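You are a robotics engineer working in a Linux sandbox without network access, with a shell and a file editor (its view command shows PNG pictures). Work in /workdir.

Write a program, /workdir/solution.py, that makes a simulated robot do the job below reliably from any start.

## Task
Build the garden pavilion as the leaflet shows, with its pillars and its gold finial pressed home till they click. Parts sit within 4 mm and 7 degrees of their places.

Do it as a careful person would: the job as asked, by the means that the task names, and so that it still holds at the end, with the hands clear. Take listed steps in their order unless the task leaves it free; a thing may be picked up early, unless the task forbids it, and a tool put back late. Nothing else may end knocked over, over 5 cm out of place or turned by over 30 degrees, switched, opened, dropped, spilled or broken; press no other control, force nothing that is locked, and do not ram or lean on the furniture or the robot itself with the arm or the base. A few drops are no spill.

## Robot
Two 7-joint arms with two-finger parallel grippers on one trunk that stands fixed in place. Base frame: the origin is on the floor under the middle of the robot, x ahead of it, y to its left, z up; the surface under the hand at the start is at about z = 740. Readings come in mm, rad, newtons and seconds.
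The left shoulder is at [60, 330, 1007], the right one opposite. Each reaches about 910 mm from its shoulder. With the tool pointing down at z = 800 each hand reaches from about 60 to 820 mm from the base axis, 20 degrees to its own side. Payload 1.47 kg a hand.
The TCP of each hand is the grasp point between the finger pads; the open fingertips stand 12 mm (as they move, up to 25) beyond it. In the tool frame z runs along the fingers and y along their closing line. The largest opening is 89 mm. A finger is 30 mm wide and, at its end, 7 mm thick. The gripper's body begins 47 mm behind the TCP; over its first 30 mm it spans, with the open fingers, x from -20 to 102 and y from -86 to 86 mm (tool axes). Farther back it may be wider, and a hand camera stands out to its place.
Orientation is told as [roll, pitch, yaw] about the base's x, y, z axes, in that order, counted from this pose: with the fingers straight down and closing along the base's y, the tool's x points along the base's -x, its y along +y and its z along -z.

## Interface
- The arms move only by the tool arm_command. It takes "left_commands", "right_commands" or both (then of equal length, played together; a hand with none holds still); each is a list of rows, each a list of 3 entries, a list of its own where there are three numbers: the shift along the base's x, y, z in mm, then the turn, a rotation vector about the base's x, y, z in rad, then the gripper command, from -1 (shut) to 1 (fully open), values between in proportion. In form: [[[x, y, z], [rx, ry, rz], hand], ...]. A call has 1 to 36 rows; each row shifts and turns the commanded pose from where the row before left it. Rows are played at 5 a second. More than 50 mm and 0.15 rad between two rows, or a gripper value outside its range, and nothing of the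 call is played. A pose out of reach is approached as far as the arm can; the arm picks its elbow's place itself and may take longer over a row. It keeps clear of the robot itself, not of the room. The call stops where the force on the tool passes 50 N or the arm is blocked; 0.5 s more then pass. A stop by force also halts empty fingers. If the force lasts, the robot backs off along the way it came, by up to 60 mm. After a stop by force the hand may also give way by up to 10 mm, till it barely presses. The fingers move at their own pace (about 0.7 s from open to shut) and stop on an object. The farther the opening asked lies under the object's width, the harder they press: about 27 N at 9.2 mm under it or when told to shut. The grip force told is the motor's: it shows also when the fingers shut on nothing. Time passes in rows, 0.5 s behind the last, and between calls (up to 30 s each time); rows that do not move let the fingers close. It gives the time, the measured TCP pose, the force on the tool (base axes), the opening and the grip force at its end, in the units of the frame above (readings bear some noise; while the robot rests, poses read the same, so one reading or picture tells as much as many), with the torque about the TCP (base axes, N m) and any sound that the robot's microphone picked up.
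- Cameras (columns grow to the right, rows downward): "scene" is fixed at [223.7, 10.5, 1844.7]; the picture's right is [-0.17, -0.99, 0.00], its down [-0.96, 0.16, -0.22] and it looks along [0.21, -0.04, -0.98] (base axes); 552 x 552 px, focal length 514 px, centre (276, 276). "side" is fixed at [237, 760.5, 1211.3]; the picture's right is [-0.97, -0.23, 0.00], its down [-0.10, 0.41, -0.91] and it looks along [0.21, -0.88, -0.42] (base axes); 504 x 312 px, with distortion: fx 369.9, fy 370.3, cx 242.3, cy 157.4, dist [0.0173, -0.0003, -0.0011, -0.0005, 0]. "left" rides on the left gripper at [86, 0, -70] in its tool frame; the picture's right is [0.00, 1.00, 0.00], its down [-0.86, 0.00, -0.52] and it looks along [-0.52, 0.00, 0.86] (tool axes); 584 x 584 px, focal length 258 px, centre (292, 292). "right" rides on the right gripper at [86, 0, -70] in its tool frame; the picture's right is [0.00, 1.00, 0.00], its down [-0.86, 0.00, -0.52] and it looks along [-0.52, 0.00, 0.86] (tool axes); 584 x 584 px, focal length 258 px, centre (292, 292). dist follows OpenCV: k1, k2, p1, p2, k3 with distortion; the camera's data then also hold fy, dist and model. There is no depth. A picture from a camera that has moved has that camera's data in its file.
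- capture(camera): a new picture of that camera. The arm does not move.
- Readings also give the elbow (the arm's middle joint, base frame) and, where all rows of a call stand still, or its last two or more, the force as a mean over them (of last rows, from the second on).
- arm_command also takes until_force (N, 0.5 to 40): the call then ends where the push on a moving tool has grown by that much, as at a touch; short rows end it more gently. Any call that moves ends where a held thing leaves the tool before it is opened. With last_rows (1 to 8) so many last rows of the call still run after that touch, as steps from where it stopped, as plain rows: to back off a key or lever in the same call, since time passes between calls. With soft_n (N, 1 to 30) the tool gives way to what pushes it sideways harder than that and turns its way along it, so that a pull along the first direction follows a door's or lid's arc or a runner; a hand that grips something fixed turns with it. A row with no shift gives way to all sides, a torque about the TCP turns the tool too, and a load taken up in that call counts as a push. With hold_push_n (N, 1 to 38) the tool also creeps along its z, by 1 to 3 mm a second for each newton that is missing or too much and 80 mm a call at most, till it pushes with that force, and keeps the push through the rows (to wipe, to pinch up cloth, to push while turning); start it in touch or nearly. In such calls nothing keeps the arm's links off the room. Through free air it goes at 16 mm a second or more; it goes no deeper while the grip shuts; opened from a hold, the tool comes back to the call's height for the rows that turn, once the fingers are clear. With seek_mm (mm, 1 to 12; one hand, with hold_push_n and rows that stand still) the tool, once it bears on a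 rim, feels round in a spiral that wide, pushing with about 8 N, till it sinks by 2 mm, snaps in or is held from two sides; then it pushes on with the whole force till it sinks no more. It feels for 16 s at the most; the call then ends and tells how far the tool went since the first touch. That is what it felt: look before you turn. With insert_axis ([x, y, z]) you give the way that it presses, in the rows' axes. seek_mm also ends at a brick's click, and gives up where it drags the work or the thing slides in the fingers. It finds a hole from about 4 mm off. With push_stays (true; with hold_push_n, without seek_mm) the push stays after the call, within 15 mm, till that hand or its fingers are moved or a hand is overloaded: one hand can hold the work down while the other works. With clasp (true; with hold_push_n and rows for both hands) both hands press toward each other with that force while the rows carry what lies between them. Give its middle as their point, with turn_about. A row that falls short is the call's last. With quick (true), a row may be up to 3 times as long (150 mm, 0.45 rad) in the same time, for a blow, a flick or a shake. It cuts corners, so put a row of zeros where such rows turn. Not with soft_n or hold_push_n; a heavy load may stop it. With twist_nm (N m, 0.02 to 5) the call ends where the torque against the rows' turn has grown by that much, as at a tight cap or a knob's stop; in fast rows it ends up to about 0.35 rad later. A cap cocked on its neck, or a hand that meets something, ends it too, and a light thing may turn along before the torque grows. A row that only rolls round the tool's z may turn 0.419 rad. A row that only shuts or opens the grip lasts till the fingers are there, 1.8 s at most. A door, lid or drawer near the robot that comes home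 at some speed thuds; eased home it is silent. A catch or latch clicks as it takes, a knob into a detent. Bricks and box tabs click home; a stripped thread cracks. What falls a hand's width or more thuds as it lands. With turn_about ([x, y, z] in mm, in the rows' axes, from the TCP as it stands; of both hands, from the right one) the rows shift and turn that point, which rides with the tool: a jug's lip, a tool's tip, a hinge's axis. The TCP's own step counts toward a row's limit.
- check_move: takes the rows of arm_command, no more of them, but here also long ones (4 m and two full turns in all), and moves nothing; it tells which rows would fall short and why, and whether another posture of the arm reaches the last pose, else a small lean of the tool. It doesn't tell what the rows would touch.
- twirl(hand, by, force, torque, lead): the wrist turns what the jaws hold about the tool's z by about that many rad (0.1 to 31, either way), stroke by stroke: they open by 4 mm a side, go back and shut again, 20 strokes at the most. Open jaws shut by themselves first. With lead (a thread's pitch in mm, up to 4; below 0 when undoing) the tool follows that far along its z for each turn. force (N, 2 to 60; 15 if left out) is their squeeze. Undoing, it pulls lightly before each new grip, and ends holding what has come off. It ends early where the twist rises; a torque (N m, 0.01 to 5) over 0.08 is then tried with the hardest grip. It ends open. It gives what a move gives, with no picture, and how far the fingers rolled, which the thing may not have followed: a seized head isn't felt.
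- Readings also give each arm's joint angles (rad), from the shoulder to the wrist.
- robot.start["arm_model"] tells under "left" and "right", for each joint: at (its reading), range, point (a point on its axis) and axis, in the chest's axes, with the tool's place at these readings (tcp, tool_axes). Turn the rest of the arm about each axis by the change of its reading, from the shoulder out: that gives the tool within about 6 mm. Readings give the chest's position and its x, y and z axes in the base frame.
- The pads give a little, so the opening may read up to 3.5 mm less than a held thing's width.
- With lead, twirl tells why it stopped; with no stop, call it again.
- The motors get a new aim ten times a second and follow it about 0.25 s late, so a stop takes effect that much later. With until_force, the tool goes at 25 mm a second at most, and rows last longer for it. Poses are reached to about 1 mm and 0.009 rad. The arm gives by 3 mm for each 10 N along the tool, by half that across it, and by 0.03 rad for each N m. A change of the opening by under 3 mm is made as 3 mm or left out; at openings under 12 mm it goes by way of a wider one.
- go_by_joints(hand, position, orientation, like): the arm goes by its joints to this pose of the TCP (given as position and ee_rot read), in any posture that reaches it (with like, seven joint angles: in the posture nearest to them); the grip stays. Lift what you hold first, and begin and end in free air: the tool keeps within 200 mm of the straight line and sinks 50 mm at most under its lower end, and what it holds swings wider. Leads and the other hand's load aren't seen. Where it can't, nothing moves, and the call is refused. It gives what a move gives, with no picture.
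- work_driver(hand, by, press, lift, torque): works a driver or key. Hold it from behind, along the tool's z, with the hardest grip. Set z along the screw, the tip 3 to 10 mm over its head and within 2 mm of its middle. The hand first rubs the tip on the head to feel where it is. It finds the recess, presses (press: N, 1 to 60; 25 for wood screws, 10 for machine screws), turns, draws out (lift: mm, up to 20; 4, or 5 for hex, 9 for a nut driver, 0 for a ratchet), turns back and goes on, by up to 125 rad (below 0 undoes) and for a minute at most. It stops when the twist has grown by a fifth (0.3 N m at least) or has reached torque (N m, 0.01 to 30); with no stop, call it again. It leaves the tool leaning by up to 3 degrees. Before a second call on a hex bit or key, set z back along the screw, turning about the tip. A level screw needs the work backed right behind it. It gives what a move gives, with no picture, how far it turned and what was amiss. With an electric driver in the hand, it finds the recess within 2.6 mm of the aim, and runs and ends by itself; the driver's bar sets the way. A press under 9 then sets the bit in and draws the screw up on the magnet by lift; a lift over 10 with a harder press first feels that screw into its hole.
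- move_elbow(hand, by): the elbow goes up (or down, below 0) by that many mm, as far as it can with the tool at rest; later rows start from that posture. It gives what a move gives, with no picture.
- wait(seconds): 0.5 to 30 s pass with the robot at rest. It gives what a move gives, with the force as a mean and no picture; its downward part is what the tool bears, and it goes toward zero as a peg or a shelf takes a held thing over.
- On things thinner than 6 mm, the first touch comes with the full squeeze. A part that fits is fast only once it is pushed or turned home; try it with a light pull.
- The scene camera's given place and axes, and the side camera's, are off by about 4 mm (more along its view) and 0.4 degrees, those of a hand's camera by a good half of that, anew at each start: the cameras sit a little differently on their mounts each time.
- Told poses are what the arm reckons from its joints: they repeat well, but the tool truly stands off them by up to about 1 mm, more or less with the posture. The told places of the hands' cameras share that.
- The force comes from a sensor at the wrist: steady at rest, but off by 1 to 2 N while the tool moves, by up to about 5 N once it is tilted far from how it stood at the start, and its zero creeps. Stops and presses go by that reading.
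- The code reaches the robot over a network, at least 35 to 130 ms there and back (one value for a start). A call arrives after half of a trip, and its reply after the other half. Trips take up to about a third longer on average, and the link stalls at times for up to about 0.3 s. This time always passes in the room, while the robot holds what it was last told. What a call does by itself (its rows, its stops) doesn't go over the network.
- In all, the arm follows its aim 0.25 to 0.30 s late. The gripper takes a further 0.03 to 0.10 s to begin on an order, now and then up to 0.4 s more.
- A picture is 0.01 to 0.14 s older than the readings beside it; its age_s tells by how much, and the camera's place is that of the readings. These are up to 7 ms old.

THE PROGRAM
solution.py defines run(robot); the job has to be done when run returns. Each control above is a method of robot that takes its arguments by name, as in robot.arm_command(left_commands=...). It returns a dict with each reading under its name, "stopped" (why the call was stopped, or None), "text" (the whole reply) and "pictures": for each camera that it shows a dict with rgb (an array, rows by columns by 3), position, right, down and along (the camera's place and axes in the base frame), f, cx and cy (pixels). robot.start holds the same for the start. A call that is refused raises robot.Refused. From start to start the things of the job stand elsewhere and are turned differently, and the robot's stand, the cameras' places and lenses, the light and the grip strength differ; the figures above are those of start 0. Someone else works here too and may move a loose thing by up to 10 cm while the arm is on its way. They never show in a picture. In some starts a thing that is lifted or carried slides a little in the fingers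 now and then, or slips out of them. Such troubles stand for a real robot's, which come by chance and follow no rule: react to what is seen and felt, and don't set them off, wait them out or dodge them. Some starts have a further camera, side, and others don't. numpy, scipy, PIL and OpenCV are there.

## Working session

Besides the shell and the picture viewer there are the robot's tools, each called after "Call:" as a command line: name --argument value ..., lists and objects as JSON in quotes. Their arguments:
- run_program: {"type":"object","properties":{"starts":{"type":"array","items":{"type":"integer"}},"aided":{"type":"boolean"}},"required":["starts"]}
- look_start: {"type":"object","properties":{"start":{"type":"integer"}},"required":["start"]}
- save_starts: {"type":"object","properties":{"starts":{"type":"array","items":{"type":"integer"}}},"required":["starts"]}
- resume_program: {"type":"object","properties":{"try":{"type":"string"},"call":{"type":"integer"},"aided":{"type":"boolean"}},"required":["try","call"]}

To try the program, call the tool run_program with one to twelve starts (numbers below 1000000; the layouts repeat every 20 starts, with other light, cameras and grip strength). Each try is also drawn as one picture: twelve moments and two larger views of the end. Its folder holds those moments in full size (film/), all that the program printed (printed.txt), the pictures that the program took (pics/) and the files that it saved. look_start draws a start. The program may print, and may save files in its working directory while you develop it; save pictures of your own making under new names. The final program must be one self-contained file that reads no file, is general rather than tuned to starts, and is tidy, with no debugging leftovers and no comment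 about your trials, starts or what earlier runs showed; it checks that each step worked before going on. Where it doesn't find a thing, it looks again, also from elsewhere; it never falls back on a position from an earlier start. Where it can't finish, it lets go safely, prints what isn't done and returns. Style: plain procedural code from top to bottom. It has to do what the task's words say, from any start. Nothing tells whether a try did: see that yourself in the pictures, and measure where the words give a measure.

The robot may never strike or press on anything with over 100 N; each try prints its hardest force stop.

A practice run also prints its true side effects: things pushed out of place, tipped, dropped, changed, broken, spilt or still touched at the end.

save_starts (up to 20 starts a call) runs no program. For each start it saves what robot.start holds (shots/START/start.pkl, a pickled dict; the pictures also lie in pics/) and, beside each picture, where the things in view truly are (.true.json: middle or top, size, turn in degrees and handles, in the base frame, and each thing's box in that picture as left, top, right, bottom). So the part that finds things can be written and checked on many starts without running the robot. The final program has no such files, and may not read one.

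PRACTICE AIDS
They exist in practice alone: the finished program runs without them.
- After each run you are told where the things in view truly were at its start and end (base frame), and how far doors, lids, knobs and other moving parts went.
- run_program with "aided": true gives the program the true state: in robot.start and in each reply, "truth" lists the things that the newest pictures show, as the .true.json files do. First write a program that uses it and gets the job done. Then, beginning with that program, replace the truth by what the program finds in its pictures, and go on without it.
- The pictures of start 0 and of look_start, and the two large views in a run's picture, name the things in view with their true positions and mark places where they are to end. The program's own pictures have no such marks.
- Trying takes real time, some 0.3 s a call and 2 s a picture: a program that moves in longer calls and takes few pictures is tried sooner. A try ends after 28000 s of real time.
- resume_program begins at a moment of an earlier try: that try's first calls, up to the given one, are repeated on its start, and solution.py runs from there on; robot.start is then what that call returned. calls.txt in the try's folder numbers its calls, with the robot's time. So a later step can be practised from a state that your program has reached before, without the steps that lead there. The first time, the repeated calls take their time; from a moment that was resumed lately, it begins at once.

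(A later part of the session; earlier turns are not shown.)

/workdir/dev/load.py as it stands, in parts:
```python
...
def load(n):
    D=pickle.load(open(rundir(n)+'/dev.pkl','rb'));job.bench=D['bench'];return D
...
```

```bash
cd /workdir && cat src/70_handle.py src/80_main.py; cat dev/hooks.py; cat build.py
```

```text
# ---------------------------------------------------------------- taking and putting


def overhead(pose):
    """The pose with the same axes from which the camera looks straight at where the fingers would be."""
    return pose @ frame((-78, 0, -60))


def along_pads(pose):
    """The steepest way up in the plane of the pads."""
    return UP - pose[2, 1] * pose[:3, 1]


def feel_out(hand, part, grasp):
    """Notes an unknown obstacle beside a part. A light press tells which finger stands on it."""
    touch, force, moment = hand.pose, hand.force, hand.moment
    play(hand, [raised(touch, -2)])
    side = np.cross(hand.force - force, hand.moment - moment) @ touch[:3, 1]
    note("NOTE bump", side, hand.force - force, hand.moment - moment, touch[:3, 1], (touch - grasp)[2, 3])  #DEV
    tips = [(x, s * (hand.opening / 2 + 6.5), fingertip(hand.opening))
            for x in (-12, 0, 12) for s in SIDES if s * side > -0.15]
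    part.bumps.append(np.vstack([apply(raised(touch, -by), tips) for by in np.arange(0, (touch - grasp)[2, 3] + 4, 4)]))
    withdraw(hand)


def away_from_terrace(part):
    return bearing(heading(middle_of(part) - job.terrace.pose[:3, 3]))


def lift_clear(hand, part):
    """Lifts a part a little, and draws it out from under the building's beams and eaves if it lies there."""
    slide(hand, raised(hand.pose, 16), 4)
    upper = [apply(place.part.pose, place.part.kind.points) for place in job.places if place.part and place.on]
    tops = ndimage.maximum_filter(height_map(np.vstack(upper + [UP]), 0), 3)
    points, out = apply(part.pose, part.kind.points), np.zeros(3)
    while np.any(tops[cells(points + out)] > points[:, 2] + 35):
        out += 10 * away_from_terrace(part)
    if out.any():
        note("NOTE out", out)  #DEV
        feel(hand, shifted(hand.pose, out), force=3)


def pick_up(part, way):
    """Measures the part afresh, grips it and lifts it clear."""
    hand, part.pose, views = way.hand, way.start, []
    set_grip(hand, way.width + way.play)
    for vantage, doubt in ((overhead, (2, 2, 0.7, 0.01, 0.01, 0.02)), (np.copy, (0.5, 0.5, 1, 0.01, 0.01, 0.01))):
        travel(hand, vantage(standing_pose(part) @ way.hold))
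        views.append(look(hand))
        pose, _ = fit([(part, part.pose)], views, doubt)
        pose, _ = fit([(part, pose)], views[-1:], (1, 1, 0.1, 0.001, 0.001, 0.01))
        share, colour = seen_at(part, pose, views[-1]), colour_share(part, pose, views[-1:])
        note("pick look", part.name, share, colour, pose[:3, 3], pose[:3, 3] - part.pose[:3, 3], lean(pose) / DEG)  #DEV
        if share + colour < 1.1:
            lose(part)
            raise Trouble(f"the {part.name} is no longer where it was")
        part.pose = pose
    grasp = standing_pose(part) @ way.hold
    above = shifted(grasp, (hand.pose[2, 3] - grasp[2, 3] - 12) * along_pads(grasp))
    if (feel(hand, above) or feel(hand, grasp)) and hand.pose[2, 3] > grasp[2, 3] + 2.5:
        feel_out(hand, part, grasp)
        raise Trouble(f"the fingers met something on their way to the {part.name}")
    set_grip(hand, 0)
    if not narrowest(way.width) < hand.opening < way.width + 2.5:
        set_grip(hand, max(way.width, hand.opening) + way.play)
        raise Trouble(f"the fingers did not get hold of the {part.name}")
    held = inv(hand.pose) @ standing_pose(part)
    hand.load, hand.width, hand.load_pose, hand.gripped_pose = part, way.width, held, held
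    measure_load(hand, look(hand))  #DEV
    lift_clear(hand, part)


def measure_load(hand, view):
    """Finds how the load sits in the fingers, also if it has slid or been turned by a touch."""
    def shown(pose):
        return np.nan_to_num(seen_at(hand.load, pose, view, (0.15, 1)))

    def fitted(pose, *doubts):
        for doubt in doubts:
            pose = fit([(hand.load, pose)], [view], doubt, view.tool)[0]
        return pose

    firm, sliding = (0.4, 1, 0.8, 0.012, 0.006, 0.02), (4, 0.3, 4, 0.003, 0.002, 0.003)
    turning = (2.5, 0.3, 2, 0.003, 0.08, 0.003)
    held = fitted(view.tool @ hand.gripped_pose, firm)
    slid = fitted(max((shifted(held, by * view.tool[:3, 2]) for by in np.arange(-16, 20, 0.6)), key=shown), firm)
    poses = [held, slid, fitted(held, sliding, firm), fitted(held, turning), fitted(slid, turning)]
    shares = np.array([shown(pose) for pose in poses])
    best = np.argmax(shares - (0, 0.07, 0.14, 0.2, 0.24))
    d = lambda T: np.r_[apply(inv(view.tool) @ T, hand.load.kind.middle) - apply(hand.gripped_pose, hand.load.kind.middle), turn_between(hand.gripped_pose, inv(view.tool) @ T) / DEG]  #DEV
    note("  load", shares, d(poses[best]), "SLID" * bool(best and abs(d(poses[best])).max() > 1.5))  #DEV
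    if shares[best] > 0.45:
        hand.load_pose = view.load_pose = inv(view.tool) @ poses[best]
        hand.gripped_pose = hand.load_pose if best else hand.gripped_pose


def sight(hand, place, views):
    """Adds a view, and measures the load, the building and the parts that bear the place, as far as they show."""
    view = look(hand)
    if hand.load:
        measure_load(hand, view)
    views[1:] = [view]
    if len(visible_edges(view, building())[0]) < 150:
        return
    pose, share = fit(building(), [view], (2, 2, 1, 0.002, 0.002, 0.008))
    note("  building", share, pose[:3, 3] - job.terrace.pose[:3, 3], turn_between(job.terrace.pose, pose) * 1000, len(visible_edges(view, building())[0]))  #DEV
    if share < 0.45:
        raise Trouble("the pavilion is not where it was")
    motion = pose @ inv(job.terrace.pose)
    move_building(pose)
    for earlier in views[:-1]:
        earlier.camera, earlier.tool = motion @ earlier.camera, motion @ earlier.tool
    for under in place.on if hand.load else ():
        part = under.part
        before = part.pose  #DEV
        part.pose, share = fit([(part, part.pose)], views, (0.3, 0.3, 0.05, 0.002, 0.002, 0.004))
        note("  under", part.name, share, part.pose[:3, 3] - before[:3, 3], (inv(job.terrace.pose) @ part.pose)[:3, 3], lean(part.pose) / DEG)  #DEV


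def aim(hand, place, height):
    """The tool's pose that has the load so high above its place."""
    return raised(goal_of(place), height) @ inv(hand.load_pose) @ frame((*hand.nudge, 0))


def offset(hand, place):
    """How high the load is above its place, how far it is aside in the tool's axes, and how far turned."""
    load, goal = hand.pose @ hand.load_pose, aim(hand, place, 0) @ hand.load_pose
    shift = load[:3, 3] - goal[:3, 3]
    return shift[2], shift[:2] @ hand.pose[:2, :2], turn_between(load, goal)[2] * bool(hand.load.kind.folds)


def line_up(hand, place, gate, room, views):
    """Brings the load just above a gate. The arm only takes small corrections along with a longer step."""
    for _ in range(6):
        sight(hand, place, views)
        height, aside, turn = offset(hand, place)
        note(" line up", height - gate, aside, turn * 1000)  #DEV
        if np.hypot(norm(aside / np.minimum(room, 1.2)), turn / 0.02) < 0.6 and height < gate + 14:
            return
        if height < gate + 6:
            slide(hand, aim(hand, place, gate + 15))
            height = gate + 15
        feel(hand, aim(hand, place, min(gate + 12, height - 3.5)), 2 if height < gate + 20 else 4)
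    if norm(offset(hand, place)[1]) > 4:
        raise Trouble(f"the {hand.name} hand does not get to the {place.name}'s place")


def sink(hand, place, height, force):
    """Lowers the load straight down to a height above its place, or till it is held up. Returns its height."""
    start = raised(hand.pose, -1)
    end = raised(hand.pose, height - offset(hand, place)[0])
    play(hand, [start] + line(start, end, 1.3), until_force=force)
    note(" lowered", hand.nudge, force, *offset(hand, place)[:2], hand.force)  #DEV
    return offset(hand, place)[0]


def thread(hand, place, gate, room, stop, views):
    """Lowers the load through a gate. Where it catches, it is lifted and tried where the gap most likely is.

    A catch above the gate tells that the load hangs lower in the fingers than it seems to.
    """
    spots = np.stack(np.meshgrid(*[np.linspace(-4, 4, 41)] * 2, indexing="ij"), -1)
    through, proven, sag, catches = max(stop, 0) + 3.3, hand.nudge, 0, []
    for _ in range(14):
        odds = np.exp(-norm(spots / (0.6, 0.4), axis=-1))
        for spot, height in catches:
            odds *= 1 - 0.85 * (height > through + sag) * np.exp(-norm((spots - spot) / room, axis=-1) ** 3)
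        likeliest = ndimage.gaussian_filter(odds, 3 * np.minimum(room, 1), mode="constant").argmax()
        hand.nudge = proven + spots.reshape(-1, 2)[likeliest]
        line_up(hand, place, gate + sag, room, views)
        height = sink(hand, place, stop, 3)
        for force in (6, 10) if height < gate + sag - 5 else (4,) if height > gate + sag + 2.5 else ():
            if height > through + sag and not job.clicked:
                height = sink(hand, place, stop, force)
        if height < -4.5:
            raise Trouble(f"nothing bears the {place.name}")
        if height < through + sag or job.clicked:
            return
        sight(hand, place, views)
        height, aside, _ = offset(hand, place)
        catches.append((hand.nudge - proven + aside, height))
        sag = max(sag, height - gate - 1)
        slide(hand, raised(hand.pose, max(gate + sag - height, 0) + 8), 4)
    raise Trouble(f"the {place.name} does not go into its place")


def press_home(hand):
    """Presses straight down, step by step, till a click is heard, then eases off."""
    start, relaxed = hand.pose, hand.command
    for _ in range(14):
        if job.clicked or hand.force[2] > 34 or start[2, 3] - hand.pose[2, 3] > 4:
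            break
        if play(hand, [raised(start, hand.pose[2, 3] - start[2, 3] - 2)])["stopped"]:
            break
    note("pressed", job.clicked, hand.force, start[2, 3] - hand.pose[2, 3])  #DEV
    play(hand, line(hand.command, raised(relaxed, hand.pose[2, 3] - start[2, 3]), 6), hand.command)


def press_shoulder(place):
    """Presses the part in the place home with the fingertips on its shoulder, where they cannot slide."""
    opening, height = SHOULDERS[place.name]
    hand = hand_for(apply(goal_of(place), (height + 80) * UP))

    def over(by):
        return pointing(hand, apply(goal_of(place), (height + fingertip(opening) + by) * UP))

    job.clicked, views = False, []
    for pose in (overhead(over(30)), over(30)):
        travel(hand, pose)
        sight(hand, place, views)
    set_grip(hand, opening + PLAY)
    feel(hand, over(12))
    set_grip(hand, opening)
    if not feel(hand, over(-5), 1.3, 3) or norm((hand.pose - over(1))[:3, 3]) > 5:
        raise Trouble(f"the fingertips did not come down on the {place.name}")
    press_home(hand)
    place.clicked, place.presses = job.clicked, place.presses + 1
    set_grip(hand, opening + PLAY)
    withdraw(hand)


def withdraw(hand):
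    """Draws the fingers back along their pads, then up."""
    back = shifted(hand.pose, 10 * along_pads(hand.pose))
    clear = raised(back, max(safe_heights(hand, [back])[0] - back[2, 3], 0))
    play(hand, line(hand.pose, back, 10) + line(back, clear, 10))


def let_go(hand):
    part = hand.load
    part.pose, part.bumps, hand.load = hand.pose @ hand.load_pose, [], None
    set_grip(hand, hand.width + PLAY)
    withdraw(hand)


def set_down(hand, pose):
    """Sets the load down by feel. Where it is held up, as on the rim of its holder, it is tried a little aside."""
    travel(hand, pose @ inv(hand.load_pose))
    measure_load(hand, look(hand))
    heights = []
    for attempt in range(12):
        goal = shifted(pose @ inv(hand.load_pose), job.random.normal(size=3) * (0.5, 0.5, 0) * bool(attempt))
        feel(hand, raised(goal, 18))
        feel(hand, raised(goal, -14), 2, 3)
        heights.append(hand.pose[2, 3] - goal[2, 3])
        note("NOTE set down", heights[-1])  #DEV
        if heights[-1] > 30:
            pose = shifted(pose, 20 * away_from_terrace(hand.load))
            travel(hand, pose @ inv(hand.load_pose))
        elif heights[-1] < 4 or attempt > 4 and heights[-1] < min(heights) + 1.5:
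            break
    let_go(hand)


def drag(part):
    """Draws a part a little toward the open, with the shut fingertips on its top."""
    def room(way):
        gaps = [gap_to(part.kind.solids, apply(inv(shifted(part.pose, u * way)), obstacles)).min() for u in (0.3, 1)]
        return min(*gaps, 15) + job.random.uniform(0, 3)

    obstacles, top = standing_points(part), middle_of(part)
    top[2] = apply(part.pose, part.kind.points)[:, 2].max()
    hand = hand_for(top)
    pose = pointing(hand, top + fingertip(0) * UP, wrap(heading(part.pose[:, 0]) - heading(top - hand.shoulder), PI))
    if top[2] < job.bench + 42:
        travel(hand, pose)
        set_grip(hand, 0)
        if feel(hand, raised(pose, -8), 2, 3) and hand.pose[2, 3] < pose[2, 3] + 2:
            start, way = raised(hand.pose, -1.3), max((30 * bearing(k * PI / 8) for k in range(16)), key=room)
            play(hand, [start] + line(start, shifted(start, way), 2), until_force=10)
            note("NOTE drag", way, hand.pose[:3, 3] - pose[:3, 3], hand.force)  #DEV
        withdraw(hand)


def set_up(part):
    """Takes a part that cannot be built in as it lies to a bare spot, and turns it upright as far as the hand can."""
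    views = look_round(hand_for(middle_of(part)), middle_of(part))
    for rest in part.kind.rests[part.name == "pillar":] if len(part.bumps) < 3 else ():
        way = plan(part, part.kind.grips, *bare_spots(part, rest, views))
        if way.cost < np.inf:
            note("===== set up", part.name, way.hand.name, way.cost, rest / DEG, lean(way.goal) / DEG, way.width, way.play, way.goal[:3, 3], dev_way(way))  #DEV
            pick_up(part, way)
            set_down(way.hand, way.goal)
            return lose(part)
    if part.strayed:
        drag(part)
    lose(part)
    raise Trouble(f"the fingers cannot get at the {part.name}")


def put_in(hand, place):
    """Takes the load to its place, lowers it in, presses it home if it clicks, and checks that it is there."""
    part, views, hand.nudge, job.clicked = hand.load, [], np.zeros(2), False
    gates = part.kind.gates
    hover = gates[0][0] + HEADROOM
    dev_fault(hand, place, 0)  #DEV
    travel(hand, overhead(aim(hand, place, hover)))
    sight(hand, place, views)
    travel(hand, aim(hand, place, hover))
    dev_fault(hand, place, 1)  #DEV
    for (gate, *room), stop in zip(gates, [next_gate[0] + 12 for next_gate in gates[1:]] + [-6]):
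        thread(hand, place, gate, room, stop, views)
    if part.name in SHOULDERS:
        press_home(hand)
        if job.clicked:
            part.built, place.part, place.clicked = True, part, True
            hand.load_pose = inv(hand.pose) @ goal_of(place)
    let_go(hand)
    if not place.clicked:
        views = []
        try:
            sight(hand, place, views)
            travel(hand, overhead(raised(hand.pose, -30)))
            sight(hand, place, views)
        finally:
            lose(part)
        check_place(place, views)
    if not place.part:
        raise Trouble(f"the {place.name} does not sit in its place")


# ---------------------------------------------------------------- the job

PATIENCE = 20  # setbacks in a row after which the job is given up


def begin(robot):
    job.robot, job.random, job.places, job.clicked, job.setbacks = robot, np.random.default_rng(0), leaflet(), False, 0
    job.hands = new_hand("right", -1), new_hand("left", 1)
    keep(robot.start)
    for hand in job.hands:
        hand.command = hand.pose
    job.bench = 740.0
    job.terrace = new_part("terrace", frame((480, -60, job.bench)))
    job.terrace.built, job.parts, job.last_seen = True, [job.terrace], {}


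def get_ready():
    """Finds the terrace, calibrates both cameras on it and finds the parts on either side of it."""
    find_building(job.hands[0])
    for hand in job.hands:
        calibrate(hand)
        survey(hand, job.terrace.pose[:3, 3] + (-30, 295 * hand.side, 0))
    ahead = [middle_of(part)[0] for part in job.parts]
    job.depth = min(ahead), max(ahead)
    for place in job.places:
        search(place.name)


def next_move():
    """A part for the leaflet's next step, its place and the way there. Strayed parts and hard places come first."""
    places = next_places()
    search(places[0].name)
    parts = loose(places[0].name)
    strayed = [part for part in parts if part.strayed][:1]
    moves = [min(((part, place, plan(part, part.kind.grips[:1], [goal_of(place)], [0])) for part in strayed or parts),
                 key=lambda move: move[2].cost) for place in places]
    return (min if strayed else max)(moves, key=lambda move: move[2].cost)


def add_part():
    part, place, way = next_move()
    toppled = abs(part.pose[2, 2]) < 0.9 and part.name != "pillar"
    if toppled or way.cost == np.inf or len(part.bumps) > 2:
        job.setbacks += 1
        set_up(part)
    else:
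        note("=====", place.name, way.hand.name, way.cost, dev_way(way))  #DEV
        pick_up(part, way)
        put_in(way.hand, place)
        if part.strayed or place.name == "green beam" and not wanted(place.name):
            inspect()
        job.setbacks = 0


def unpressed():
    return [place for place in job.places if place.part and place.name in SHOULDERS and not place.clicked]


def build():
    """Takes stock, then builds on from whatever stands."""
    for hand in job.hands:
        if hand.load:
            set_down(hand, hand.load.pose)
    if not hasattr(job, "depth"):
        get_ready()
    elif job.setbacks:
        inspect()
    while job.setbacks < PATIENCE:
        dev_checkpoint()  #DEV
        to_press = [place for place in unpressed() if place.presses < 2]
        if to_press:
            press_shoulder(to_press[0])
        elif next_places():
            add_part()
        else:
            inspect()
            if not next_places():
                return


def finish():
    """Lets go of whatever is held, takes the hands away and tells what is not done."""
    for hand in job.hands:
        try:
            if hand.load:
                feel(hand, raised(hand.pose, job.bench - hand.pose[2, 3]), force=3)
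                let_go(hand)
            park(hand)
        except (Trouble, job.robot.Refused) as trouble:
            print(f"While clearing the {hand.name} hand: {trouble}")
    undone = [f"{wanted(name)} x {name} not built in" for name in KIT if wanted(name)]
    undone += [f"a {place.name} was pressed but not heard to click" for place in unpressed()]
    print("Not done: " + "; ".join(undone) if undone else "The pavilion is built.")


def run(robot):
    begin(robot)
    for _ in range(5 * PATIENCE):
        try:
            build()
            break
        except (Trouble, robot.Refused) as trouble:
            print(f"Setback: {trouble}")
            note("TROUBLE", trouble)  #DEV
            job.setbacks += 1
            dev_checkpoint()  #DEV
            if job.setbacks > PATIENCE:
                break
    finish()
import pickle, time, os
np.set_printoptions(suppress=True, precision=2, linewidth=200)
DEV = Record(log=None, fits=[], track=[], views=[], calls=0, t0=time.time())
def note(*a):
    if DEV.log is None: DEV.log = open('log.txt', 'w')
    print(f'[{DEV.calls}]', *[round(float(x), 3) if isinstance(x, (float, np.floating)) else x for x in a], file=DEV.log, flush=True)
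def dev_fit(group, views, doubt, axes, result, share, change):
    DEV.fits.append(dict(call=DEV.calls, group=[(id(p), p.name, T) for p, T in group], views=[v.index for v in views], cams=[(v.camera, v.tool) for v in views], doubt=doubt, axes=axes, result=result, share=share, change=change, parts=[(id(p), p.name, p.pose) for p in job.parts]))
def dev_view(v):
    DEV.calls += 1; v.index = len(DEV.views)
    DEV.views.append(dict(call=DEV.calls, png=cv2.imencode('.jpg', v.rgb, [cv2.IMWRITE_JPEG_QUALITY, 98, cv2.IMWRITE_JPEG_SAMPLING_FACTOR, cv2.IMWRITE_JPEG_SAMPLING_FACTOR_444])[1], camera=v.camera, tool=v.tool, f=v.f, centre=v.centre, opening=v.opening, hand=v.hand.name, grey=v.hand.grey, load=v.load and (id(v.load), v.load.name), load_pose=v.load_pose))
def dev_save():
    pickle.dump(dict(views=DEV.views, fits=DEV.fits, track=DEV.track, bench=job.bench), open('dev.pkl', 'wb'))
def dev_call(hand, reply, want, n, options):
    DEV.calls += 1
    extra = {k: v for k, v in reply.items() if not k.startswith(('left', 'right', 'chest', 'clock', 'text', 'pict', 'stopped', 'truth', 'stops so'))}
    note('    .', hand.name[0], n, options or '', 't', reply['clock'], hand.pose[:3, 3].round(1), 'err', (hand.pose[:3, 3] - want[:3, 3]).round(1), (turn_between(want, hand.pose) * 1000).round(), 'F', hand.force, 'w', float(hand.opening), 'j', hand.joints.round(1), (reply['stopped'] or '')[:95], extra or '')
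def dev_checkpoint():
    os.makedirs('state', exist_ok=True)
    pickle.dump({k: v for k, v in vars(job).items() if k != 'robot'}, open(f'state/{DEV.calls}.pkl', 'wb'))
def dev_fk(hand, q):
    m = job.robot.start.get('arm_model') and job.robot.start['arm_model'][hand.name]
    if not m: return np.zeros(3)
    T = np.eye(4)
    for p, a, d in zip(m['point'], m['axis'], q - np.array(m['at'])): T = T @ frame(p, np.array(a) * d) @ frame(-np.array(p))
    return apply(T, m['tcp'])
def dev_sag(hand, before):
    P = np.array([dev_fk(hand, before + u * (hand.joints - before)) for u in np.linspace(0, 1, 11)])
    E = P - np.linspace(P[0], P[-1], 11)
    return 'sag %.0f side %.0f' % (E[:, 2].min(), norm(E[:, :2], axis=1).max())
cv2.setNumThreads(1)
def dev_threads():
    import ctypes
        L = ctypes.CDLL(l)
        for n in ('openblas_set_num_threads', 'scipy_openblas_set_num_threads64_', 'scipy_openblas_set_num_threads', 'openblas_set_num_threads64_'):
            if hasattr(L, n): getattr(L, n)(1)
try: dev_threads()
except Exception as e: print(e)
def dev_way(way):
    a = [np.arcsin((T @ way.hold)[2, :2]) / DEG for T in (way.start, way.goal)]
    return '' if np.abs(a).max() < 1 else np.ravel(a).round()
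def dev_fault(hand, place, stage): pass
import sys,glob,re
# usage: build.py final | build.py dev [extra file]
mode=sys.argv[1]
text=''.join(open(f).read() for f in sorted(glob.glob('/workdir/src/*.py')))
if mode=='final':
    text=''.join(l for l in text.splitlines(True) if not l.rstrip().endswith('#DEV')).rstrip()+'\n'
else:
    text+=open('/workdir/dev/hooks.py').read()
    if len(sys.argv)>2: text+=open(sys.argv[2]).read()
    text+='''
_run = run
def run(robot):
    try: _run(robot)
    finally:
        note('real', time.time() - DEV.t0, 'cpu', time.process_time()); dev_save()
'''
open('/workdir/solution.py','w').write(text)
compile(text,'solution.py','exec');print(len(text.splitlines()),'lines')
```

```bash
cd /workdir && python3 build.py final && cat lg && W=200 ./lg 22.12 1259 1283 all
```

```text
1594 lines
#!/bin/bash
# lg RUN[.START] FROM TO [all]
n=$(printf %03d ${1%%.*}); s='*'; [[ $1 == *.* ]] && s=${1##*.}
f=$(ls -d /workdir/runs/${n}_start$s | head -1)/log.txt
awk -v a=${2:-0} -v b=${3:-99999} '{ if (match($0,/^\[[0-9]+\]/)) c=substr($0,2,RLENGTH-2)+0; if (c>=a && c<=b) print }' $f | { if [ -z "$4" ]; then grep -v '\]     \. '; else sed -E 's/ j \[[^]]*\]//; s/stopped in row ([0-9]+) \([a-z ]*\): the force on the tool/STOP \1/'; fi; } | sed -E 's/ +/ /g; s/\[ /[/g; s/ \]/]/g' | cut -c1-${W:-200}
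[1259] found small roof 0.951 [312.24 -361.12 746.65] 0 NOTE
[1259] ===== small roof right 0.148 
[1260] . r 2 t 1905.8 [275.9 -290. 947.5] err [0.4 0. -0.4] [0. -0. -2.] F [-1.7 -1.6 0.3] w 27.9 {'hardest press of base, trunk or arm so far': '59 N'}
[1261] . r 0 sag -0 side 2 t 1907.6 [271. -333.8 910.3] err [0.1 -0.4 -0.4] [-3. 6. -3.] F [-1.4 -1.6 0.3] w 27.9 {'hardest press of base, trunk or arm so far': '59 N'}
[1262] . r 0 sag 0 side 5 t 1909.8 [265.7 -376.7 873.7] err [-0.2 0.1 -0.1] [5. 2. -5.] F [-1.3 -1.7 0.3] w 27.9 {'hardest press of base, trunk or arm so far': '59 N'}
[1263] pick look small roof 0.95 0.889 [312.39 -361.07 746.47] [0.19 0.13 -0.18] 0.316
[1264] . r 0 sag 0 side 8 t 1912.5 [312.5 -361.9 856.] err [0.1 -0.5 -0.] [2. -1. -1.] F [-1.3 -1.6 0.1] w 27.9 {'hardest press of base, trunk or arm so far': '59 N'}
[1265] pick look small roof 0.893 0.882 [312.31 -360.84 746.82] [-0.09 0.23 0.34] 0.341
[1266] . r 5 {'until_force': 4} t 1914.4 [311.9 -360.5 844.] err [-0.5 0.6 0.1] [-5. -1. -2.] F [-1.7 -1.8 0.2] w 27.9 {'hardest press of base, trunk or arm so far': '59 N'}
[1267] . r 9 {'until_force': 4} t 1916.9 [312.9 -361.5 814.7] err [0.5 -0.4 0.7] [3. -2. -2.] F [-1.6 -1.8 0.4] w 27.9 {'hardest press of base, trunk or arm so far': '59 N'}
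[1268] . r 2 t 1918.1 [313. -361.5 814.7] err [0.1 0. 0.] [1. 0. 2.] F [-1.5 -1.9 0.3] w 18.0 {'hardest press of base, trunk or arm so far': '59 N'}
[1269] load [0.75 0.75 0.75 0.76 0.75] [-0.04 0.05 0.16 0.12 -0.07 0.08] 
[1270] . r 6 t 1920.6 [313.3 -360.9 830.7] err [0. 0.3 -0.1] [0. -0. -0.] F [-1.8 -1.9 -0.3] w 18.0 {'hardest press of base, trunk or arm so far': '59 N'}
[1271] . r 9 t 1923.0 [313.2 -361.4 982.5] err [-0.1 -0.5 -0.2] [0. 5. -1.] F [-1.6 -1.8 -0.1] w 18.0 {'hardest press of base, trunk or arm so far': '59 N'}
[1272] . r 0 sag 0 side 11 t 1925.4 [288. -233.3 1037.2] err [0.4 0.2 0.4] [4. 3. 4.] F [-1.6 -1.8 -0.1] w 18.0 {'hardest press of base, trunk or arm so far': '59 N'}
[1273] . r 0 sag 0 side 8 t 1927.0 [261.4 -106.1 1096.7] err [-0.4 0. 0.] [1. -2. 5.] F [-1.7 -2. 0.3] w 0.0 {'hardest press of base, trunk or arm so far': '59 N'}
[1273] TROUBLE the small roof slipped out of the fingers
[1274] . r 0 sag 0 side 0 t 1927.6 [261.6 -106.3 1096.9] err [-74.1 60.6 93.4] [-1. -4. 1530.] F [-1.5 -1.8 0.3] w 0.0 stopped (right hand): the held thing left the tool; the commanded pose is now the
[1274] TROUBLE the right hand did not arrive
[1275] . r 0 sag 0 side 7 t 1929.8 [335.6 -167.2 1003.4] err [-0.1 -0.3 -0.1] [-4. 0. -1.] F [-1.7 -1.8 0.4] w 0.0 {'hardest press of base, trunk or arm so far': '59 N'}
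[1277] . r 0 sag 0 side 1 t 1932.4 [391.7 -117.9 1003.5] err [0.1 -0.1 0.] [-4. 0. -2.] F [-1.8 -1.6 0.5] w 0.0 {'hardest press of base, trunk or arm so far': '59 N'}
[1279] . r 0 sag 0 side 2 t 1934.9 [345.2 -59.1 1003.3] err [-0.5 0.2 -0.2] [-4. 1. 3.] F [-1.7 -2.1 0.] w 0.0 {'hardest press of base, trunk or arm so far': '59 N'}
[1281] . r 0 sag 0 side 1 t 1937.5 [284.2 -101.8 1003.4] err [-0.4 -0.2 -0.1] [1. -3. 3.] F [-1.7 -1.4 0.5] w 0.0 {'hardest press of base, trunk or arm so far': '59 N'}
[1282] NOTE inspect 0.776 [-0.1 -0.09 -0.17] [0.02 0.01 0.08]
[1282] inspected table nan 0.0 
[1282] inspected railing nan 0.0 
[1282] inspected railing nan 0.0 
[1282] inspected railing nan 0.0 
[1282] inspected capital nan 0.0 
[1282] inspected capital nan 0.0 
[1282] inspected capital nan 0.0 
[1282] inspected capital nan 0.0 
[1282] inspected blue beam nan 0.0 
[1282] inspected blue beam nan 0.0 
[1282] inspected green beam nan 0.0 
[1282] inspected green beam nan 0.0 
[1282] inspected large roof 0.971 0.901 
[1282] inspected window storey 0.817 1.0 
[1282] check small roof 0.143 0.683 [-0.02 -0.66 0.75] 0.107
[1282] search small roof [260.83 -105.77 1058.65]
[1283] . r 0 sag 0 side 3 t 1941.0 [206.4 -104. 1003.4] err [-0.2 -0. 0.1] [2. -3. -5.] F [-1.4 -1.8 0.3] w 0.0 {'hardest press of base, trunk or arm so far': '59 N'}
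```

```bash
cd /workdir && W=190 ./lg 22.12 808 900 all | cut -c1-190
```

```text
[808] found capital 0.852 [290.55 115.92 756.28] 90 NOTE
[809] . l 0 sag 0 side 0 t 1231.8 [236.5 114.2 940.] err [-0.4 -0.2 -0.5] [2. 2. -2.] F [0.4 0.5 -0.7] w 0.0 
[811] . l 0 sag 0 side 2 t 1234.2 [294.6 67.1 940.7] err [-0.3 -0.7 0.2] [4. 2. -4.] F [0.4 0.6 -1.] w 0.0 
[813] . l 0 sag 0 side 2 t 1236.6 [344.4 123.7 940.5] err [-0.3 0.6 -0.] [2. 0. 3.] F [0.5 0.5 -0.9] w 0.0 
[815] . l 0 sag 0 side 1 t 1239.2 [292.3 175.8 940.7] err [-0.3 -0.3 0.1] [-2. -4. 3.] F [0.7 0.2 -0.8] w 0.0 
[816] ===== set up capital right 20.679 0.0 22.5 21 10 [490.44 216.41 749.97] [-8. 3. 60. 0.]
[817] . r 2 t 1242.3 [330.2 -540.3 1030.4] err [0. 0. 0.1] [0. 0. 0.] F [-1. -0.4 0.9] w 30.4 
[818] . l 0 sag 0 side 8 t 1243.9 [305.1 297.2 970.5] err [0. -0.6 0.] [1. 0. 3.] F [0.4 0. -1.3] w 0.0 
[819] . l 0 sag 0 side 7 t 1245.6 [317.8 418.8 1000.6] err [0.3 -0.1 -0.] [-6. -3. 2.] F [0.7 0.5 -0.8] w 0.0 
[820] . l 0 sag 0 side 7 t 1247.1 [329.7 540.2 1031.6] err [-0.3 0.2 0.8] [2. -3. -1.] F [0.3 0.6 -0.7] w 0.0 
[821] . r 0 sag 0 side 11 t 1248.4 [318.5 -388.9 983.9] err [-0.4 0.3 -0.3] [0. 0. -1.] F [-0.8 -0.2 0.8] w 30.4 
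[822] . r 0 sag 0 side 12 t 1250.1 [307.5 -238. 937.7] err [-0.2 0.2 -0.3] [-4. -2. -2.] F [-0.9 -0.6 0.5] w 30.4 
[823] . r 0 sag 0 side 12 t 1251.3 [296.2 -85.9 934.5] err [-0.3 1.3 -0.] [-1. 0. 0.] F [-1.1 -0.3 0.5] w 30.4 
[824] . r 0 sag 0 side 9 t 1253.4 [285.5 62.8 934.5] err [0.2 -1.1 -0.] [0. 3. -3.] F [-0.9 -0.7 0.8] w 30.4 
[825] . r 4 t 1255.6 [285.3 64.9 845.7] err [-0. 1. -0.1] [-1. -4. 7.] F [-0.9 -0.7 0.6] w 30.4 
[826] pick look capital 0.855 0.999 [292.43 114.8 756.15] [1.88 -1.12 -0.13] 90.124
[827] . r 0 sag 0 side 1 t 1257.2 [291.3 131.6 819.3] err [0.3 -0.5 0.3] [1. 3. 0.] F [-0.9 -0.7 0.9] w 30.4 
[828] pick look capital 0.827 1.0 [292.48 114.78 756.26] [0.05 -0.02 0.11] 90.162
[829] . r 5 {'until_force': 4} t 1259.1 [289.9 132.6 806.7] err [0.6 0.6 -0.5] [2. 1. 1.] F [-1. -0.6 0.9] w 30.4 
[830] . r 9 {'until_force': 4} t 1261.6 [290.6 131.2 776.8] err [-0.5 -0.9 0.8] [-1. -6. 1.] F [-0.9 -0.5 1.] w 30.4 
[831] . r 2 t 1262.8 [289.6 131.3 776.7] err [-1. 0.1 -0.1] [0. 0. 0.] F [-1. -0.6 0.8] w 19.5 
[832] load [0.34 0.35 0.34 0.35 0.35] [-0.33 -1.5 -0.91 0.01 0.16 0.18] 
[833] . r 6 t 1265.1 [290. 131.7 792.6] err [0.3 0.7 -0.1] [-1. -0. -2.] F [-1. -0.6 0.7] w 19.5 
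[834] . r 3 t 1266.3 [290.1 131.3 815.9] err [0.1 -0.4 0.4] [0. 0. 0.] F [-0.9 -0.5 0.7] w 19.5 
[835] . r 0 sag 0 side 4 t 1267.5 [390.6 168.3 815.2] err [0.3 0.6 -0.3] [0. 5. -2.] F [-1.4 -0.2 0.8] w 19.5 
[836] . r 0 sag 0 side 6 t 1269.0 [491.1 203.9 815.7] err [0.5 0.3 0.4] [3. -2. -2.] F [-1. -0.9 0.7] w 19.5 
[837] . r 5 t 1270.7 [490.7 204. 814.4] err [-0.2 0.2 -0.5] [-5. -4. 1.] F [-1.1 -0.1 0.7] w 19.5 
[838] . r 5 t 1272.5 [490.3 203.9 814.2] err [-0.3 0.3 0.3] [0. 6. 7.] F [-1.2 0.4 0.7] w 19.5 
[839] . r 2 t 1273.5 [490.9 202.9 806.9] err [0.3 -0.7 -0.2] [-3. -3. -1.] F [-0.9 0.2 0.9] w 19.5 
[840] load [1. 1. 1. 1. 1.] [-0.24 -1.58 -0.91 0. 0.29 0.08] 
[841] . r 5 {'until_force': 4} t 1275.6 [494.5 206.6 798.5] err [2.5 1.9 7.6] [10. -9. -5.] F [-0.9 -0.1 0.8] w 19.5 {'the right forearm leant on something, up to 18 N': ''}
[842] . r 21 {'until_force': 3} t 1278.7 [499.1 213.2 797.] err [7.1 8.5 38.1] [28. -24. 0.] F [-1.1 0.3 0.9] w 19.5 stopped in row 13 (right hand): the arm was blocked (forearm on something
[842] NOTE set down 24.075
[843] . r 5 {'until_force': 4} t 1280.4 [492.8 205.6 790.7] err [0.5 0.5 -0.2] [-0. -4. -1.] F [-1. 0.5 0.9] w 19.5 {'the right forearm leant on something, up to 9 N': '', 'hardest press of 
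[844] . r 17 {'until_force': 3} t 1283.9 [500.8 213.6 790.] err [8.5 8.5 31.1] [25. -28. -8.] F [-1.4 0.3 0.6] w 19.5 stopped in row 15 (right hand): the arm was blocked (forearm on somethin
[844] NOTE set down 17.075
[845] . r 4 {'until_force': 4} t 1285.4 [492.2 204.9 789.4] err [-0.3 -0.2 -1.5] [3. 0. -2.] F [-1.1 0.2 0.7] w 19.5 {'the right forearm leant on something, up to 5 N': '', 'hardest press of
[846] . r 17 {'until_force': 3} t 1289.4 [500.7 212.2 783.2] err [8.2 7.1 24.3] [23. -22. -0.] F [-1.4 0.1 0.6] w 19.5 stopped in row 17 (right hand): the arm was blocked (forearm on somethi
[846] NOTE set down 10.275
[847] . r 5 {'until_force': 4} t 1291.0 [492.3 204.9 789.6] err [0. -0.2 -1.3] [1. -1. -3.] F [-1.3 0.2 1.] w 19.5 {'the right forearm leant on something, up to 5 N': '', 'hardest press of b
[848] . r 17 {'until_force': 3} t 1295.1 [500. 210.3 777.8] err [7.7 5.2 18.9] [16. -19. -3.] F [-1.2 0. 0.9] w 19.5 {'the right forearm leant on something, up to 44 N': '', 'hardest press o
[848] NOTE set down 4.875
[849] . r 6 {'until_force': 4} t 1296.5 [491.5 204.5 772.6] err [-0.9 -0.4 -18.3] [1. 3. -2.] F [-1.5 0. 1.3] w 19.5 STOP 4 changed by as much as was asked; the comma {'the right forearm lea
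[850] . r 8 {'until_force': 3} t 1297.7 [491.9 205.3 772.6] err [-0.5 0.4 13.7] [1. 2. -3.] F [-1.1 0. 1.4] w 19.5 STOP 3 changed by as much as was asked; the comma {'hardest press of base, 
[850] NOTE set down -0.325
[851] . r 2 t 1298.9 [491.9 205.3 772.6] err [0. 0. 0.] [0. 0. 0.] F [-1.1 0.1 0.7] w 30.4 {'hardest press of base, trunk or arm so far': '59 N'}
[852] . r 6 t 1300.8 [492. 204.7 814.5] err [0.1 -0.6 -0.3] [-0. -0. 1.] F [-1.2 0.3 0.7] w 30.4 {'hardest press of base, trunk or arm so far': '59 N'}
[852] search capital [490.03 219.28 755.21]
[853] . r 5 t 1302.4 [492.4 205.2 815.1] err [0.4 0.5 0.6] [-4. 1. 3.] F [-1.1 -0.4 1.] w 30.4 {'hardest press of base, trunk or arm so far': '59 N'}
[854] . r 5 t 1304.1 [491.5 204.2 813.6] err [-0.5 -0.5 -0.9] [0. -0. -4.] F [-1. -0.7 0.6] w 30.4 {'hardest press of base, trunk or arm so far': '59 N'}
[855] . r 0 sag 0 side 12 t 1305.7 [459.2 54.9 932.] err [0. -0.5 -0.5] [0. -0. -5.] F [-1.3 -0.4 0.6] w 30.4 {'hardest press of base, trunk or arm so far': '59 N'}
[856] . r 0 sag 0 side 8 t 1307.8 [427.3 -92.5 932.9] err [0.4 1. 0.4] [-2. 5. 1.] F [-1.1 -0.7 0.5] w 30.4 {'hardest press of base, trunk or arm so far': '59 N'}
[857] . r 0 sag 0 side 8 t 1309.2 [395. -241.7 944.1] err [0.4 0.6 0.2] [-2. -1. -4.] F [-1.3 -0.9 0.6] w 30.4 {'hardest press of base, trunk or arm so far': '59 N'}
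[858] . r 0 sag 0 side 10 t 1310.5 [362. -390.7 988.] err [-0.3 0.5 0.7] [4. -1. -5.] F [-1.3 -0.8 0.6] w 30.4 {'hardest press of base, trunk or arm so far': '59 N'}
[859] . r 0 sag 0 side 10 t 1311.9 [329.2 -539.8 1031.2] err [-0.8 0.2 0.5] [6. -4. -1.] F [-1.1 -0.7 0.7] w 30.4 {'hardest press of base, trunk or arm so far': '59 N'}
[860] . l 0 sag -0 side 9 t 1314.0 [398.3 403.7 985.] err [0. -0.3 -0.6] [6. 3. -5.] F [0.6 0.6 -0.9] w 0.0 {'hardest press of base, trunk or arm so far': '59 N'}
[861] . l 0 sag 0 side 9 t 1316.0 [466.7 267.6 940.5] err [0.1 -0.6 -0.1] [4. 4. 1.] F [0.8 0.7 -0.8] w 0.0 {'hardest press of base, trunk or arm so far': '59 N'}
[863] . l 0 sag 0 side 0 t 1318.7 [537.4 245.4 941.7] err [-0.1 -0.1 1.2] [4. -3. -6.] F [1. 0.7 -0.4] w 0.0 {'hardest press of base, trunk or arm so far': '59 N'}
[865] . l 0 sag -0 side 1 t 1321.3 [518.7 173.4 940.2] err [-0.2 -0.1 -0.4] [3. -4. -0.] F [0.5 0.6 -0.8] w 0.0 {'hardest press of base, trunk or arm so far': '59 N'}
[867] . l 0 sag 0 side 1 t 1324.0 [445.4 187.6 940.5] err [-0.5 -0.2 0.] [-2. -1. 2.] F [0.8 0.4 -0.8] w 0.0 {'hardest press of base, trunk or arm so far': '59 N'}
[868] found capital 0.961 [488.19 219.32 746.77] 3 NOTE
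[868] ===== capital left 0.454 [-3. -0. 0. 0.]
[869] . l 2 t 1334.4 [445.5 187.8 940.3] err [0.1 -0.1 -0.1] [1. -0. -0.] F [0.8 0.4 -0.8] w 30.7 {'hardest press of base, trunk or arm so far': '59 N'}
[870] . l 0 sag -2 side 6 t 1337.1 [429.1 264.7 837.1] err [-0.6 0. -0.3] [-3. 2. 2.] F [0.7 0.6 -0.9] w 30.7 {'hardest press of base, trunk or arm so far': '59 N'}
[871] pick look capital 1.0 0.775 [487.99 219.53 746.68] [-0.2 0.21 -0.09] 2.541
[872] . l 0 sag -2 side 7 t 1338.8 [488.9 218.7 809.2] err [-0. -0.1 0.1] [2. 1. -3.] F [0.8 0.2 -0.5] w 30.7 {'hardest press of base, trunk or arm so far': '59 N'}
[873] pick look capital 0.975 0.932 [488.09 219.5 746.69] [0.1 -0.03 0.02] 1.865
[874] . l 5 {'until_force': 4} t 1340.8 [487.8 219.4 796.9] err [-0.5 0.1 0.2] [-1. 4. -4.] F [0.8 0.6 -0.9] w 30.7 {'hardest press of base, trunk or arm so far': '59 N'}
[875] . l 7 {'until_force': 4} t 1342.8 [488.7 219.4 773.7] err [0.4 0.1 -0.2] [-2. -2. 5.] F [0.7 0.5 -0.9] w 30.7 {'hardest press of base, trunk or arm so far': '59 N'}
[876] . l 2 t 1344.0 [488.6 219.5 773.6] err [-0.1 0.1 -0.1] [0. 0. 0.] F [0.7 0.5 -0.9] w 19.2 {'hardest press of base, trunk or arm so far': '59 N'}
[877] load [0.82 0.83 0.83 0.83 0.83] [-0.24 -0.5 -0.07 -0.03 0.07 -0.] 
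[878] . l 6 t 1346.3 [489.7 218.8 790.6] err [0.9 -0.3 0.4] [0. 0. -2.] F [0.7 0.6 -1.] w 19.2 {'hardest press of base, trunk or arm so far': '59 N'}
[879] . l 2 t 1347.4 [488.9 218.3 809.5] err [-0.8 -0.5 -0.2] [0. 0. 0.] F [0.6 0.5 -0.9] w 19.2 {'hardest press of base, trunk or arm so far': '59 N'}
[880] . l 0 sag -2 side 7 t 1349.3 [381.8 124.6 892.] err [0. -0.2 -0.5] [-2. -0. 2.] F [0.7 0.8 -1.1] w 19.2 {'hardest press of base, trunk or arm so far': '59 N'}
[881] . l 0 sag -0 side 11 t 1350.7 [273.4 30.7 995.2] err [-0.4 -0. 0.7] [1. -2. 3.] F [0.6 0.4 -1.] w 19.2 {'hardest press of base, trunk or arm so far': '59 N'}
[882] load [0.91 0.91 0.91 0.91 0.91] [-0.13 -0.49 -0.23 0.04 0.03 0.] 
[882] building 0.272 [0.3 3.09 0.19] [-0.11 0.48 -2.68] 905
[882] TROUBLE the pavilion is not where it was
[883] . l 0 sag -0 side 12 t 1352.6 [381.5 125. 883.6] err [0.2 0.1 -0.5] [2. -0. 2.] F [0.5 0.5 -1.1] w 19.2 {'hardest press of base, trunk or arm so far': '59 N'}
[884] . l 0 sag -2 side 7 t 1354.4 [489.1 218.1 810.] err [0.2 -0.7 0.3] [-3. 0. -3.] F [0.6 0.4 -1.] w 19.2 {'hardest press of base, trunk or arm so far': '59 N'}
[885] load [0.92 0.92 0.92 0.92 0.92] [-0.24 -0.5 -0.09 0.05 0.07 0.] 
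[886] . l 6 {'until_force': 4} t 1356.8 [488.4 219. 790.9] err [-0.6 0.4 -0.6] [-2. 1. -3.] F [0.6 0.5 -0.8] w 19.2 {'hardest press of base, trunk or arm so far': '59 N'}
[887] . l 17 {'until_force': 3} t 1359.5 [489.2 219.1 773.9] err [0.2 0.5 14.4] [5. -1. -2.] F [0.8 0.6 -0.7] w 19.2 STOP 11 changed by as much as was asked; the comma {'hardest press of bas
[887] NOTE set down 0.395
[888] . l 2 t 1360.8 [489.2 219.1 773.9] err [0. 0. 0.] [0. 0. 0.] F [0.7 0.6 -0.9] w 30.7 {'hardest press of base, trunk or arm so far': '59 N'}
[889] . l 6 t 1362.6 [489. 219.3 809.1] err [-0.2 0.2 -0.1] [0. 0. 0.] F [0.6 0.6 -1.1] w 30.7 {'hardest press of base, trunk or arm so far': '59 N'}
[890] . l 0 sag -2 side 5 t 1364.3 [426.5 117.6 874.6] err [-0.3 0.3 -0.1] [1. 4. -5.] F [0.8 0.5 -1.1] w 30.7 {'hardest press of base, trunk or arm so far': '59 N'}
[891] . l 0 sag -1 side 5 t 1366.0 [364.7 15.1 932.5] err [0.2 -0.2 -0.1] [-1. 1. -1.] F [0.9 0.3 -0.8] w 30.7 {'hardest press of base, trunk or arm so far': '59 N'}
[892] . l 0 sag 0 side 4 t 1367.7 [301.7 -86.8 942.8] err [-0.6 -0.1 -0.2] [-1. -2. -2.] F [0.5 0.6 -1.] w 30.7 {'hardest press of base, trunk or arm so far': '59 N'}
[894] . l 0 sag 0 side 1 t 1370.3 [348.5 -145.2 942.9] err [-0.1 -0.3 -0.1] [-2. 2. 2.] F [0.5 0.6 -1.] w 30.7 {'hardest press of base, trunk or arm so far': '59 N'}
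[896] . l 0 sag -0 side 1 t 1372.8 [409.3 -101.8 943.] err [-0.1 0.2 -0.] [-3. 1. -1.] F [0.5 0.5 -0.9] w 30.7 {'hardest press of base, trunk or arm so far': '59 N'}
[898] . l 0 sag 0 side 1 t 1375.5 [369.9 -39.2 942.7] err [-0.3 -0.4 -0.3] [-3. -4. 1.] F [0.8 0.4 -0.9] w 30.7 {'hardest press of base, trunk or arm so far': '59 N'}
[899] NOTE inspect 0.288 [1.1 4.96 -0.03] [-0.01 -0.01 0.05]
[900] . l 0 sag -0 side 4 t 1377.3 [372.1 -29.1 1050.8] err [-0.7 0. 0.3] [-3. -3. -3.] F [0.5 0.7 -1.1] w 30.7 {'hardest press of base, trunk or arm so far': '59 N'}
```

```bash
cd /workdir && ls runs/022_start12 runs/022_start12/film; grep -h "leant\|blocked" runs/0*/log.txt | wc -l; grep -c "leant\|blocked" runs/0*/log.txt | grep -v ":0"; python3 - <<'E'
import pickle,numpy as np
np.set_printoptions(suppress=True,precision=2,linewidth=200)
s=pickle.load(open('shots/0/start.pkl','rb'))
m=s['arm_model']['right']
for k,v in m.items(): print(k,np.array(v).tolist())
print(s['right_elbow'])
E
grep -E "^\[(841|842|843|844|845|846|847|848|849)\]" runs/022_start12/log.txt | cut -c1-420
```

```text
runs/022_start12:
calls.txt
dev.pkl
film
film.png
log.txt
pics
printed.txt
solution.py
state

runs/022_start12/film:
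00_0s.png
01_106s.png
02_231s.png
03_551s.png
04_926s.png
05_1263s.png
06_1932s.png
07_2508s.png
08_3087s.png
09_3798s.png
10_4434s.png
11_5380s.png
9
runs/022_start12/log.txt:9
at [-1.36415, 0.42097, 1.68267, 1.93208, -0.43686, 1.28509, -2.68117]
range [[-3.05433, 3.05433], [-2.02458, 2.05949], [-3.05433, 3.05433], [-0.05236, 3.15905], [-3.05433, 3.05433], [-1.65806, 3.10669], [-3.05433, 3.05433]]
point [[60.0, -330.0, 0.0], [60.0, -330.0, 0.0], [84.6, -447.2, 267.4], [134.5, -431.2, 269.8], [461.4, -306.2, 241.3], [461.4, -306.2, 241.3], [529.7, -272.4, 144.5]]
axis [[0.0, 0.0, 1.0], [0.9787, 0.2052, 0.0], [0.0839, -0.3999, 0.9127], [-0.2954, 0.8648, 0.4061], [0.8606, 0.4254, -0.28], [-0.4432, 0.8964, -0.0001], [0.0017, 0.0007, -1.0]]
slides [False, False, False, False, False, False, False]
tcp [530.0, -272.3, -5.3]
tool_axes [[-1.0, 0.0013, -0.0017], [0.0013, 1.0, 0.0007], [0.0017, 0.0007, -1.0]]
[133.9, -431.1, 1277.1]
[841]     . r 5 {'until_force': 4} t 1275.6 [494.5 206.6 798.5] err [2.5 1.9 7.6] [10. -9. -5.] F [-0.9 -0.1  0.8] w 19.5 j [-0.   1.1  1.   1.7  0.7  0.2 -2. ]  {'the right forearm leant on something, up to 18 N': ''}
[842]     . r 21 {'until_force': 3} t 1278.7 [499.1 213.2 797. ] err [ 7.1  8.5 38.1] [ 28. -24.   0.] F [-1.1  0.3  0.9] w 19.5 j [-0.   1.1  1.   1.7  0.7  0.2 -2. ] stopped in row 13 (right hand): the arm was blocked (forearm on something outside); the command {'the right forearm leant on something, up to 59 N': '', 'hardest press of base, trunk or arm so far': '59 N'}
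[842] NOTE set down 24.075
[843]     . r 5 {'until_force': 4} t 1280.4 [492.8 205.6 790.7] err [ 0.5  0.5 -0.2] [-0. -4. -1.] F [-1.   0.5  0.9] w 19.5 j [-0.   1.1  1.   1.7  0.7  0.2 -2. ]  {'the right forearm leant on something, up to 9 N': '', 'hardest press of base, trunk or arm so far': '59 N'}
[844]     . r 17 {'until_force': 3} t 1283.9 [500.8 213.6 790. ] err [ 8.5  8.5 31.1] [ 25. -28.  -8.] F [-1.4  0.3  0.6] w 19.5 j [-0.   1.2  1.   1.7  0.7  0.2 -2. ] stopped in row 15 (right hand): the arm was blocked (forearm on something outside); the command {'the right forearm leant on something, up to 59 N': '', 'hardest press of base, trunk or arm so far': '59 N'}
[844] NOTE set down 17.075
[845]     . r 4 {'until_force': 4} t 1285.4 [492.2 204.9 789.4] err [-0.3 -0.2 -1.5] [ 3.  0. -2.] F [-1.1  0.2  0.7] w 19.5 j [-0.   1.1  1.   1.7  0.7  0.2 -2. ]  {'the right forearm leant on something, up to 5 N': '', 'hardest press of base, trunk or arm so far': '59 N'}
[846]     . r 17 {'until_force': 3} t 1289.4 [500.7 212.2 783.2] err [ 8.2  7.1 24.3] [ 23. -22.  -0.] F [-1.4  0.1  0.6] w 19.5 j [-0.   1.2  1.   1.7  0.6  0.2 -2. ] stopped in row 17 (right hand): the arm was blocked (forearm on something outside); the command {'the right forearm leant on something, up to 53 N': '', 'hardest press of base, trunk or arm so far': '59 N'}
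[846] NOTE set down 10.275
[847]     . r 5 {'until_force': 4} t 1291.0 [492.3 204.9 789.6] err [ 0.  -0.2 -1.3] [ 1. -1. -3.] F [-1.3  0.2  1. ] w 19.5 j [-0.   1.1  1.   1.7  0.7  0.2 -2. ]  {'the right forearm leant on something, up to 5 N': '', 'hardest press of base, trunk or arm so far': '59 N'}
[848]     . r 17 {'until_force': 3} t 1295.1 [500.  210.3 777.8] err [ 7.7  5.2 18.9] [ 16. -19.  -3.] F [-1.2  0.   0.9] w 19.5 j [-0.   1.2  1.   1.7  0.6  0.2 -2. ]  {'the right forearm leant on something, up to 44 N': '', 'hardest press of base, trunk or arm so far': '59 N'}
[848] NOTE set down 4.875
[849]     . r 6 {'until_force': 4} t 1296.5 [491.5 204.5 772.6] err [ -0.9  -0.4 -18.3] [ 1.  3. -2.] F [-1.5  0.   1.3] w 19.5 j [-0.   1.2  1.   1.7  0.6  0.2 -2. ] stopped in row 4 (right hand): the force on the tool changed by as much as was asked; the comma {'the right forearm leant on something, up to 44 N': '', 'hardest press of base, trunk or arm so far': '59 N'}
```

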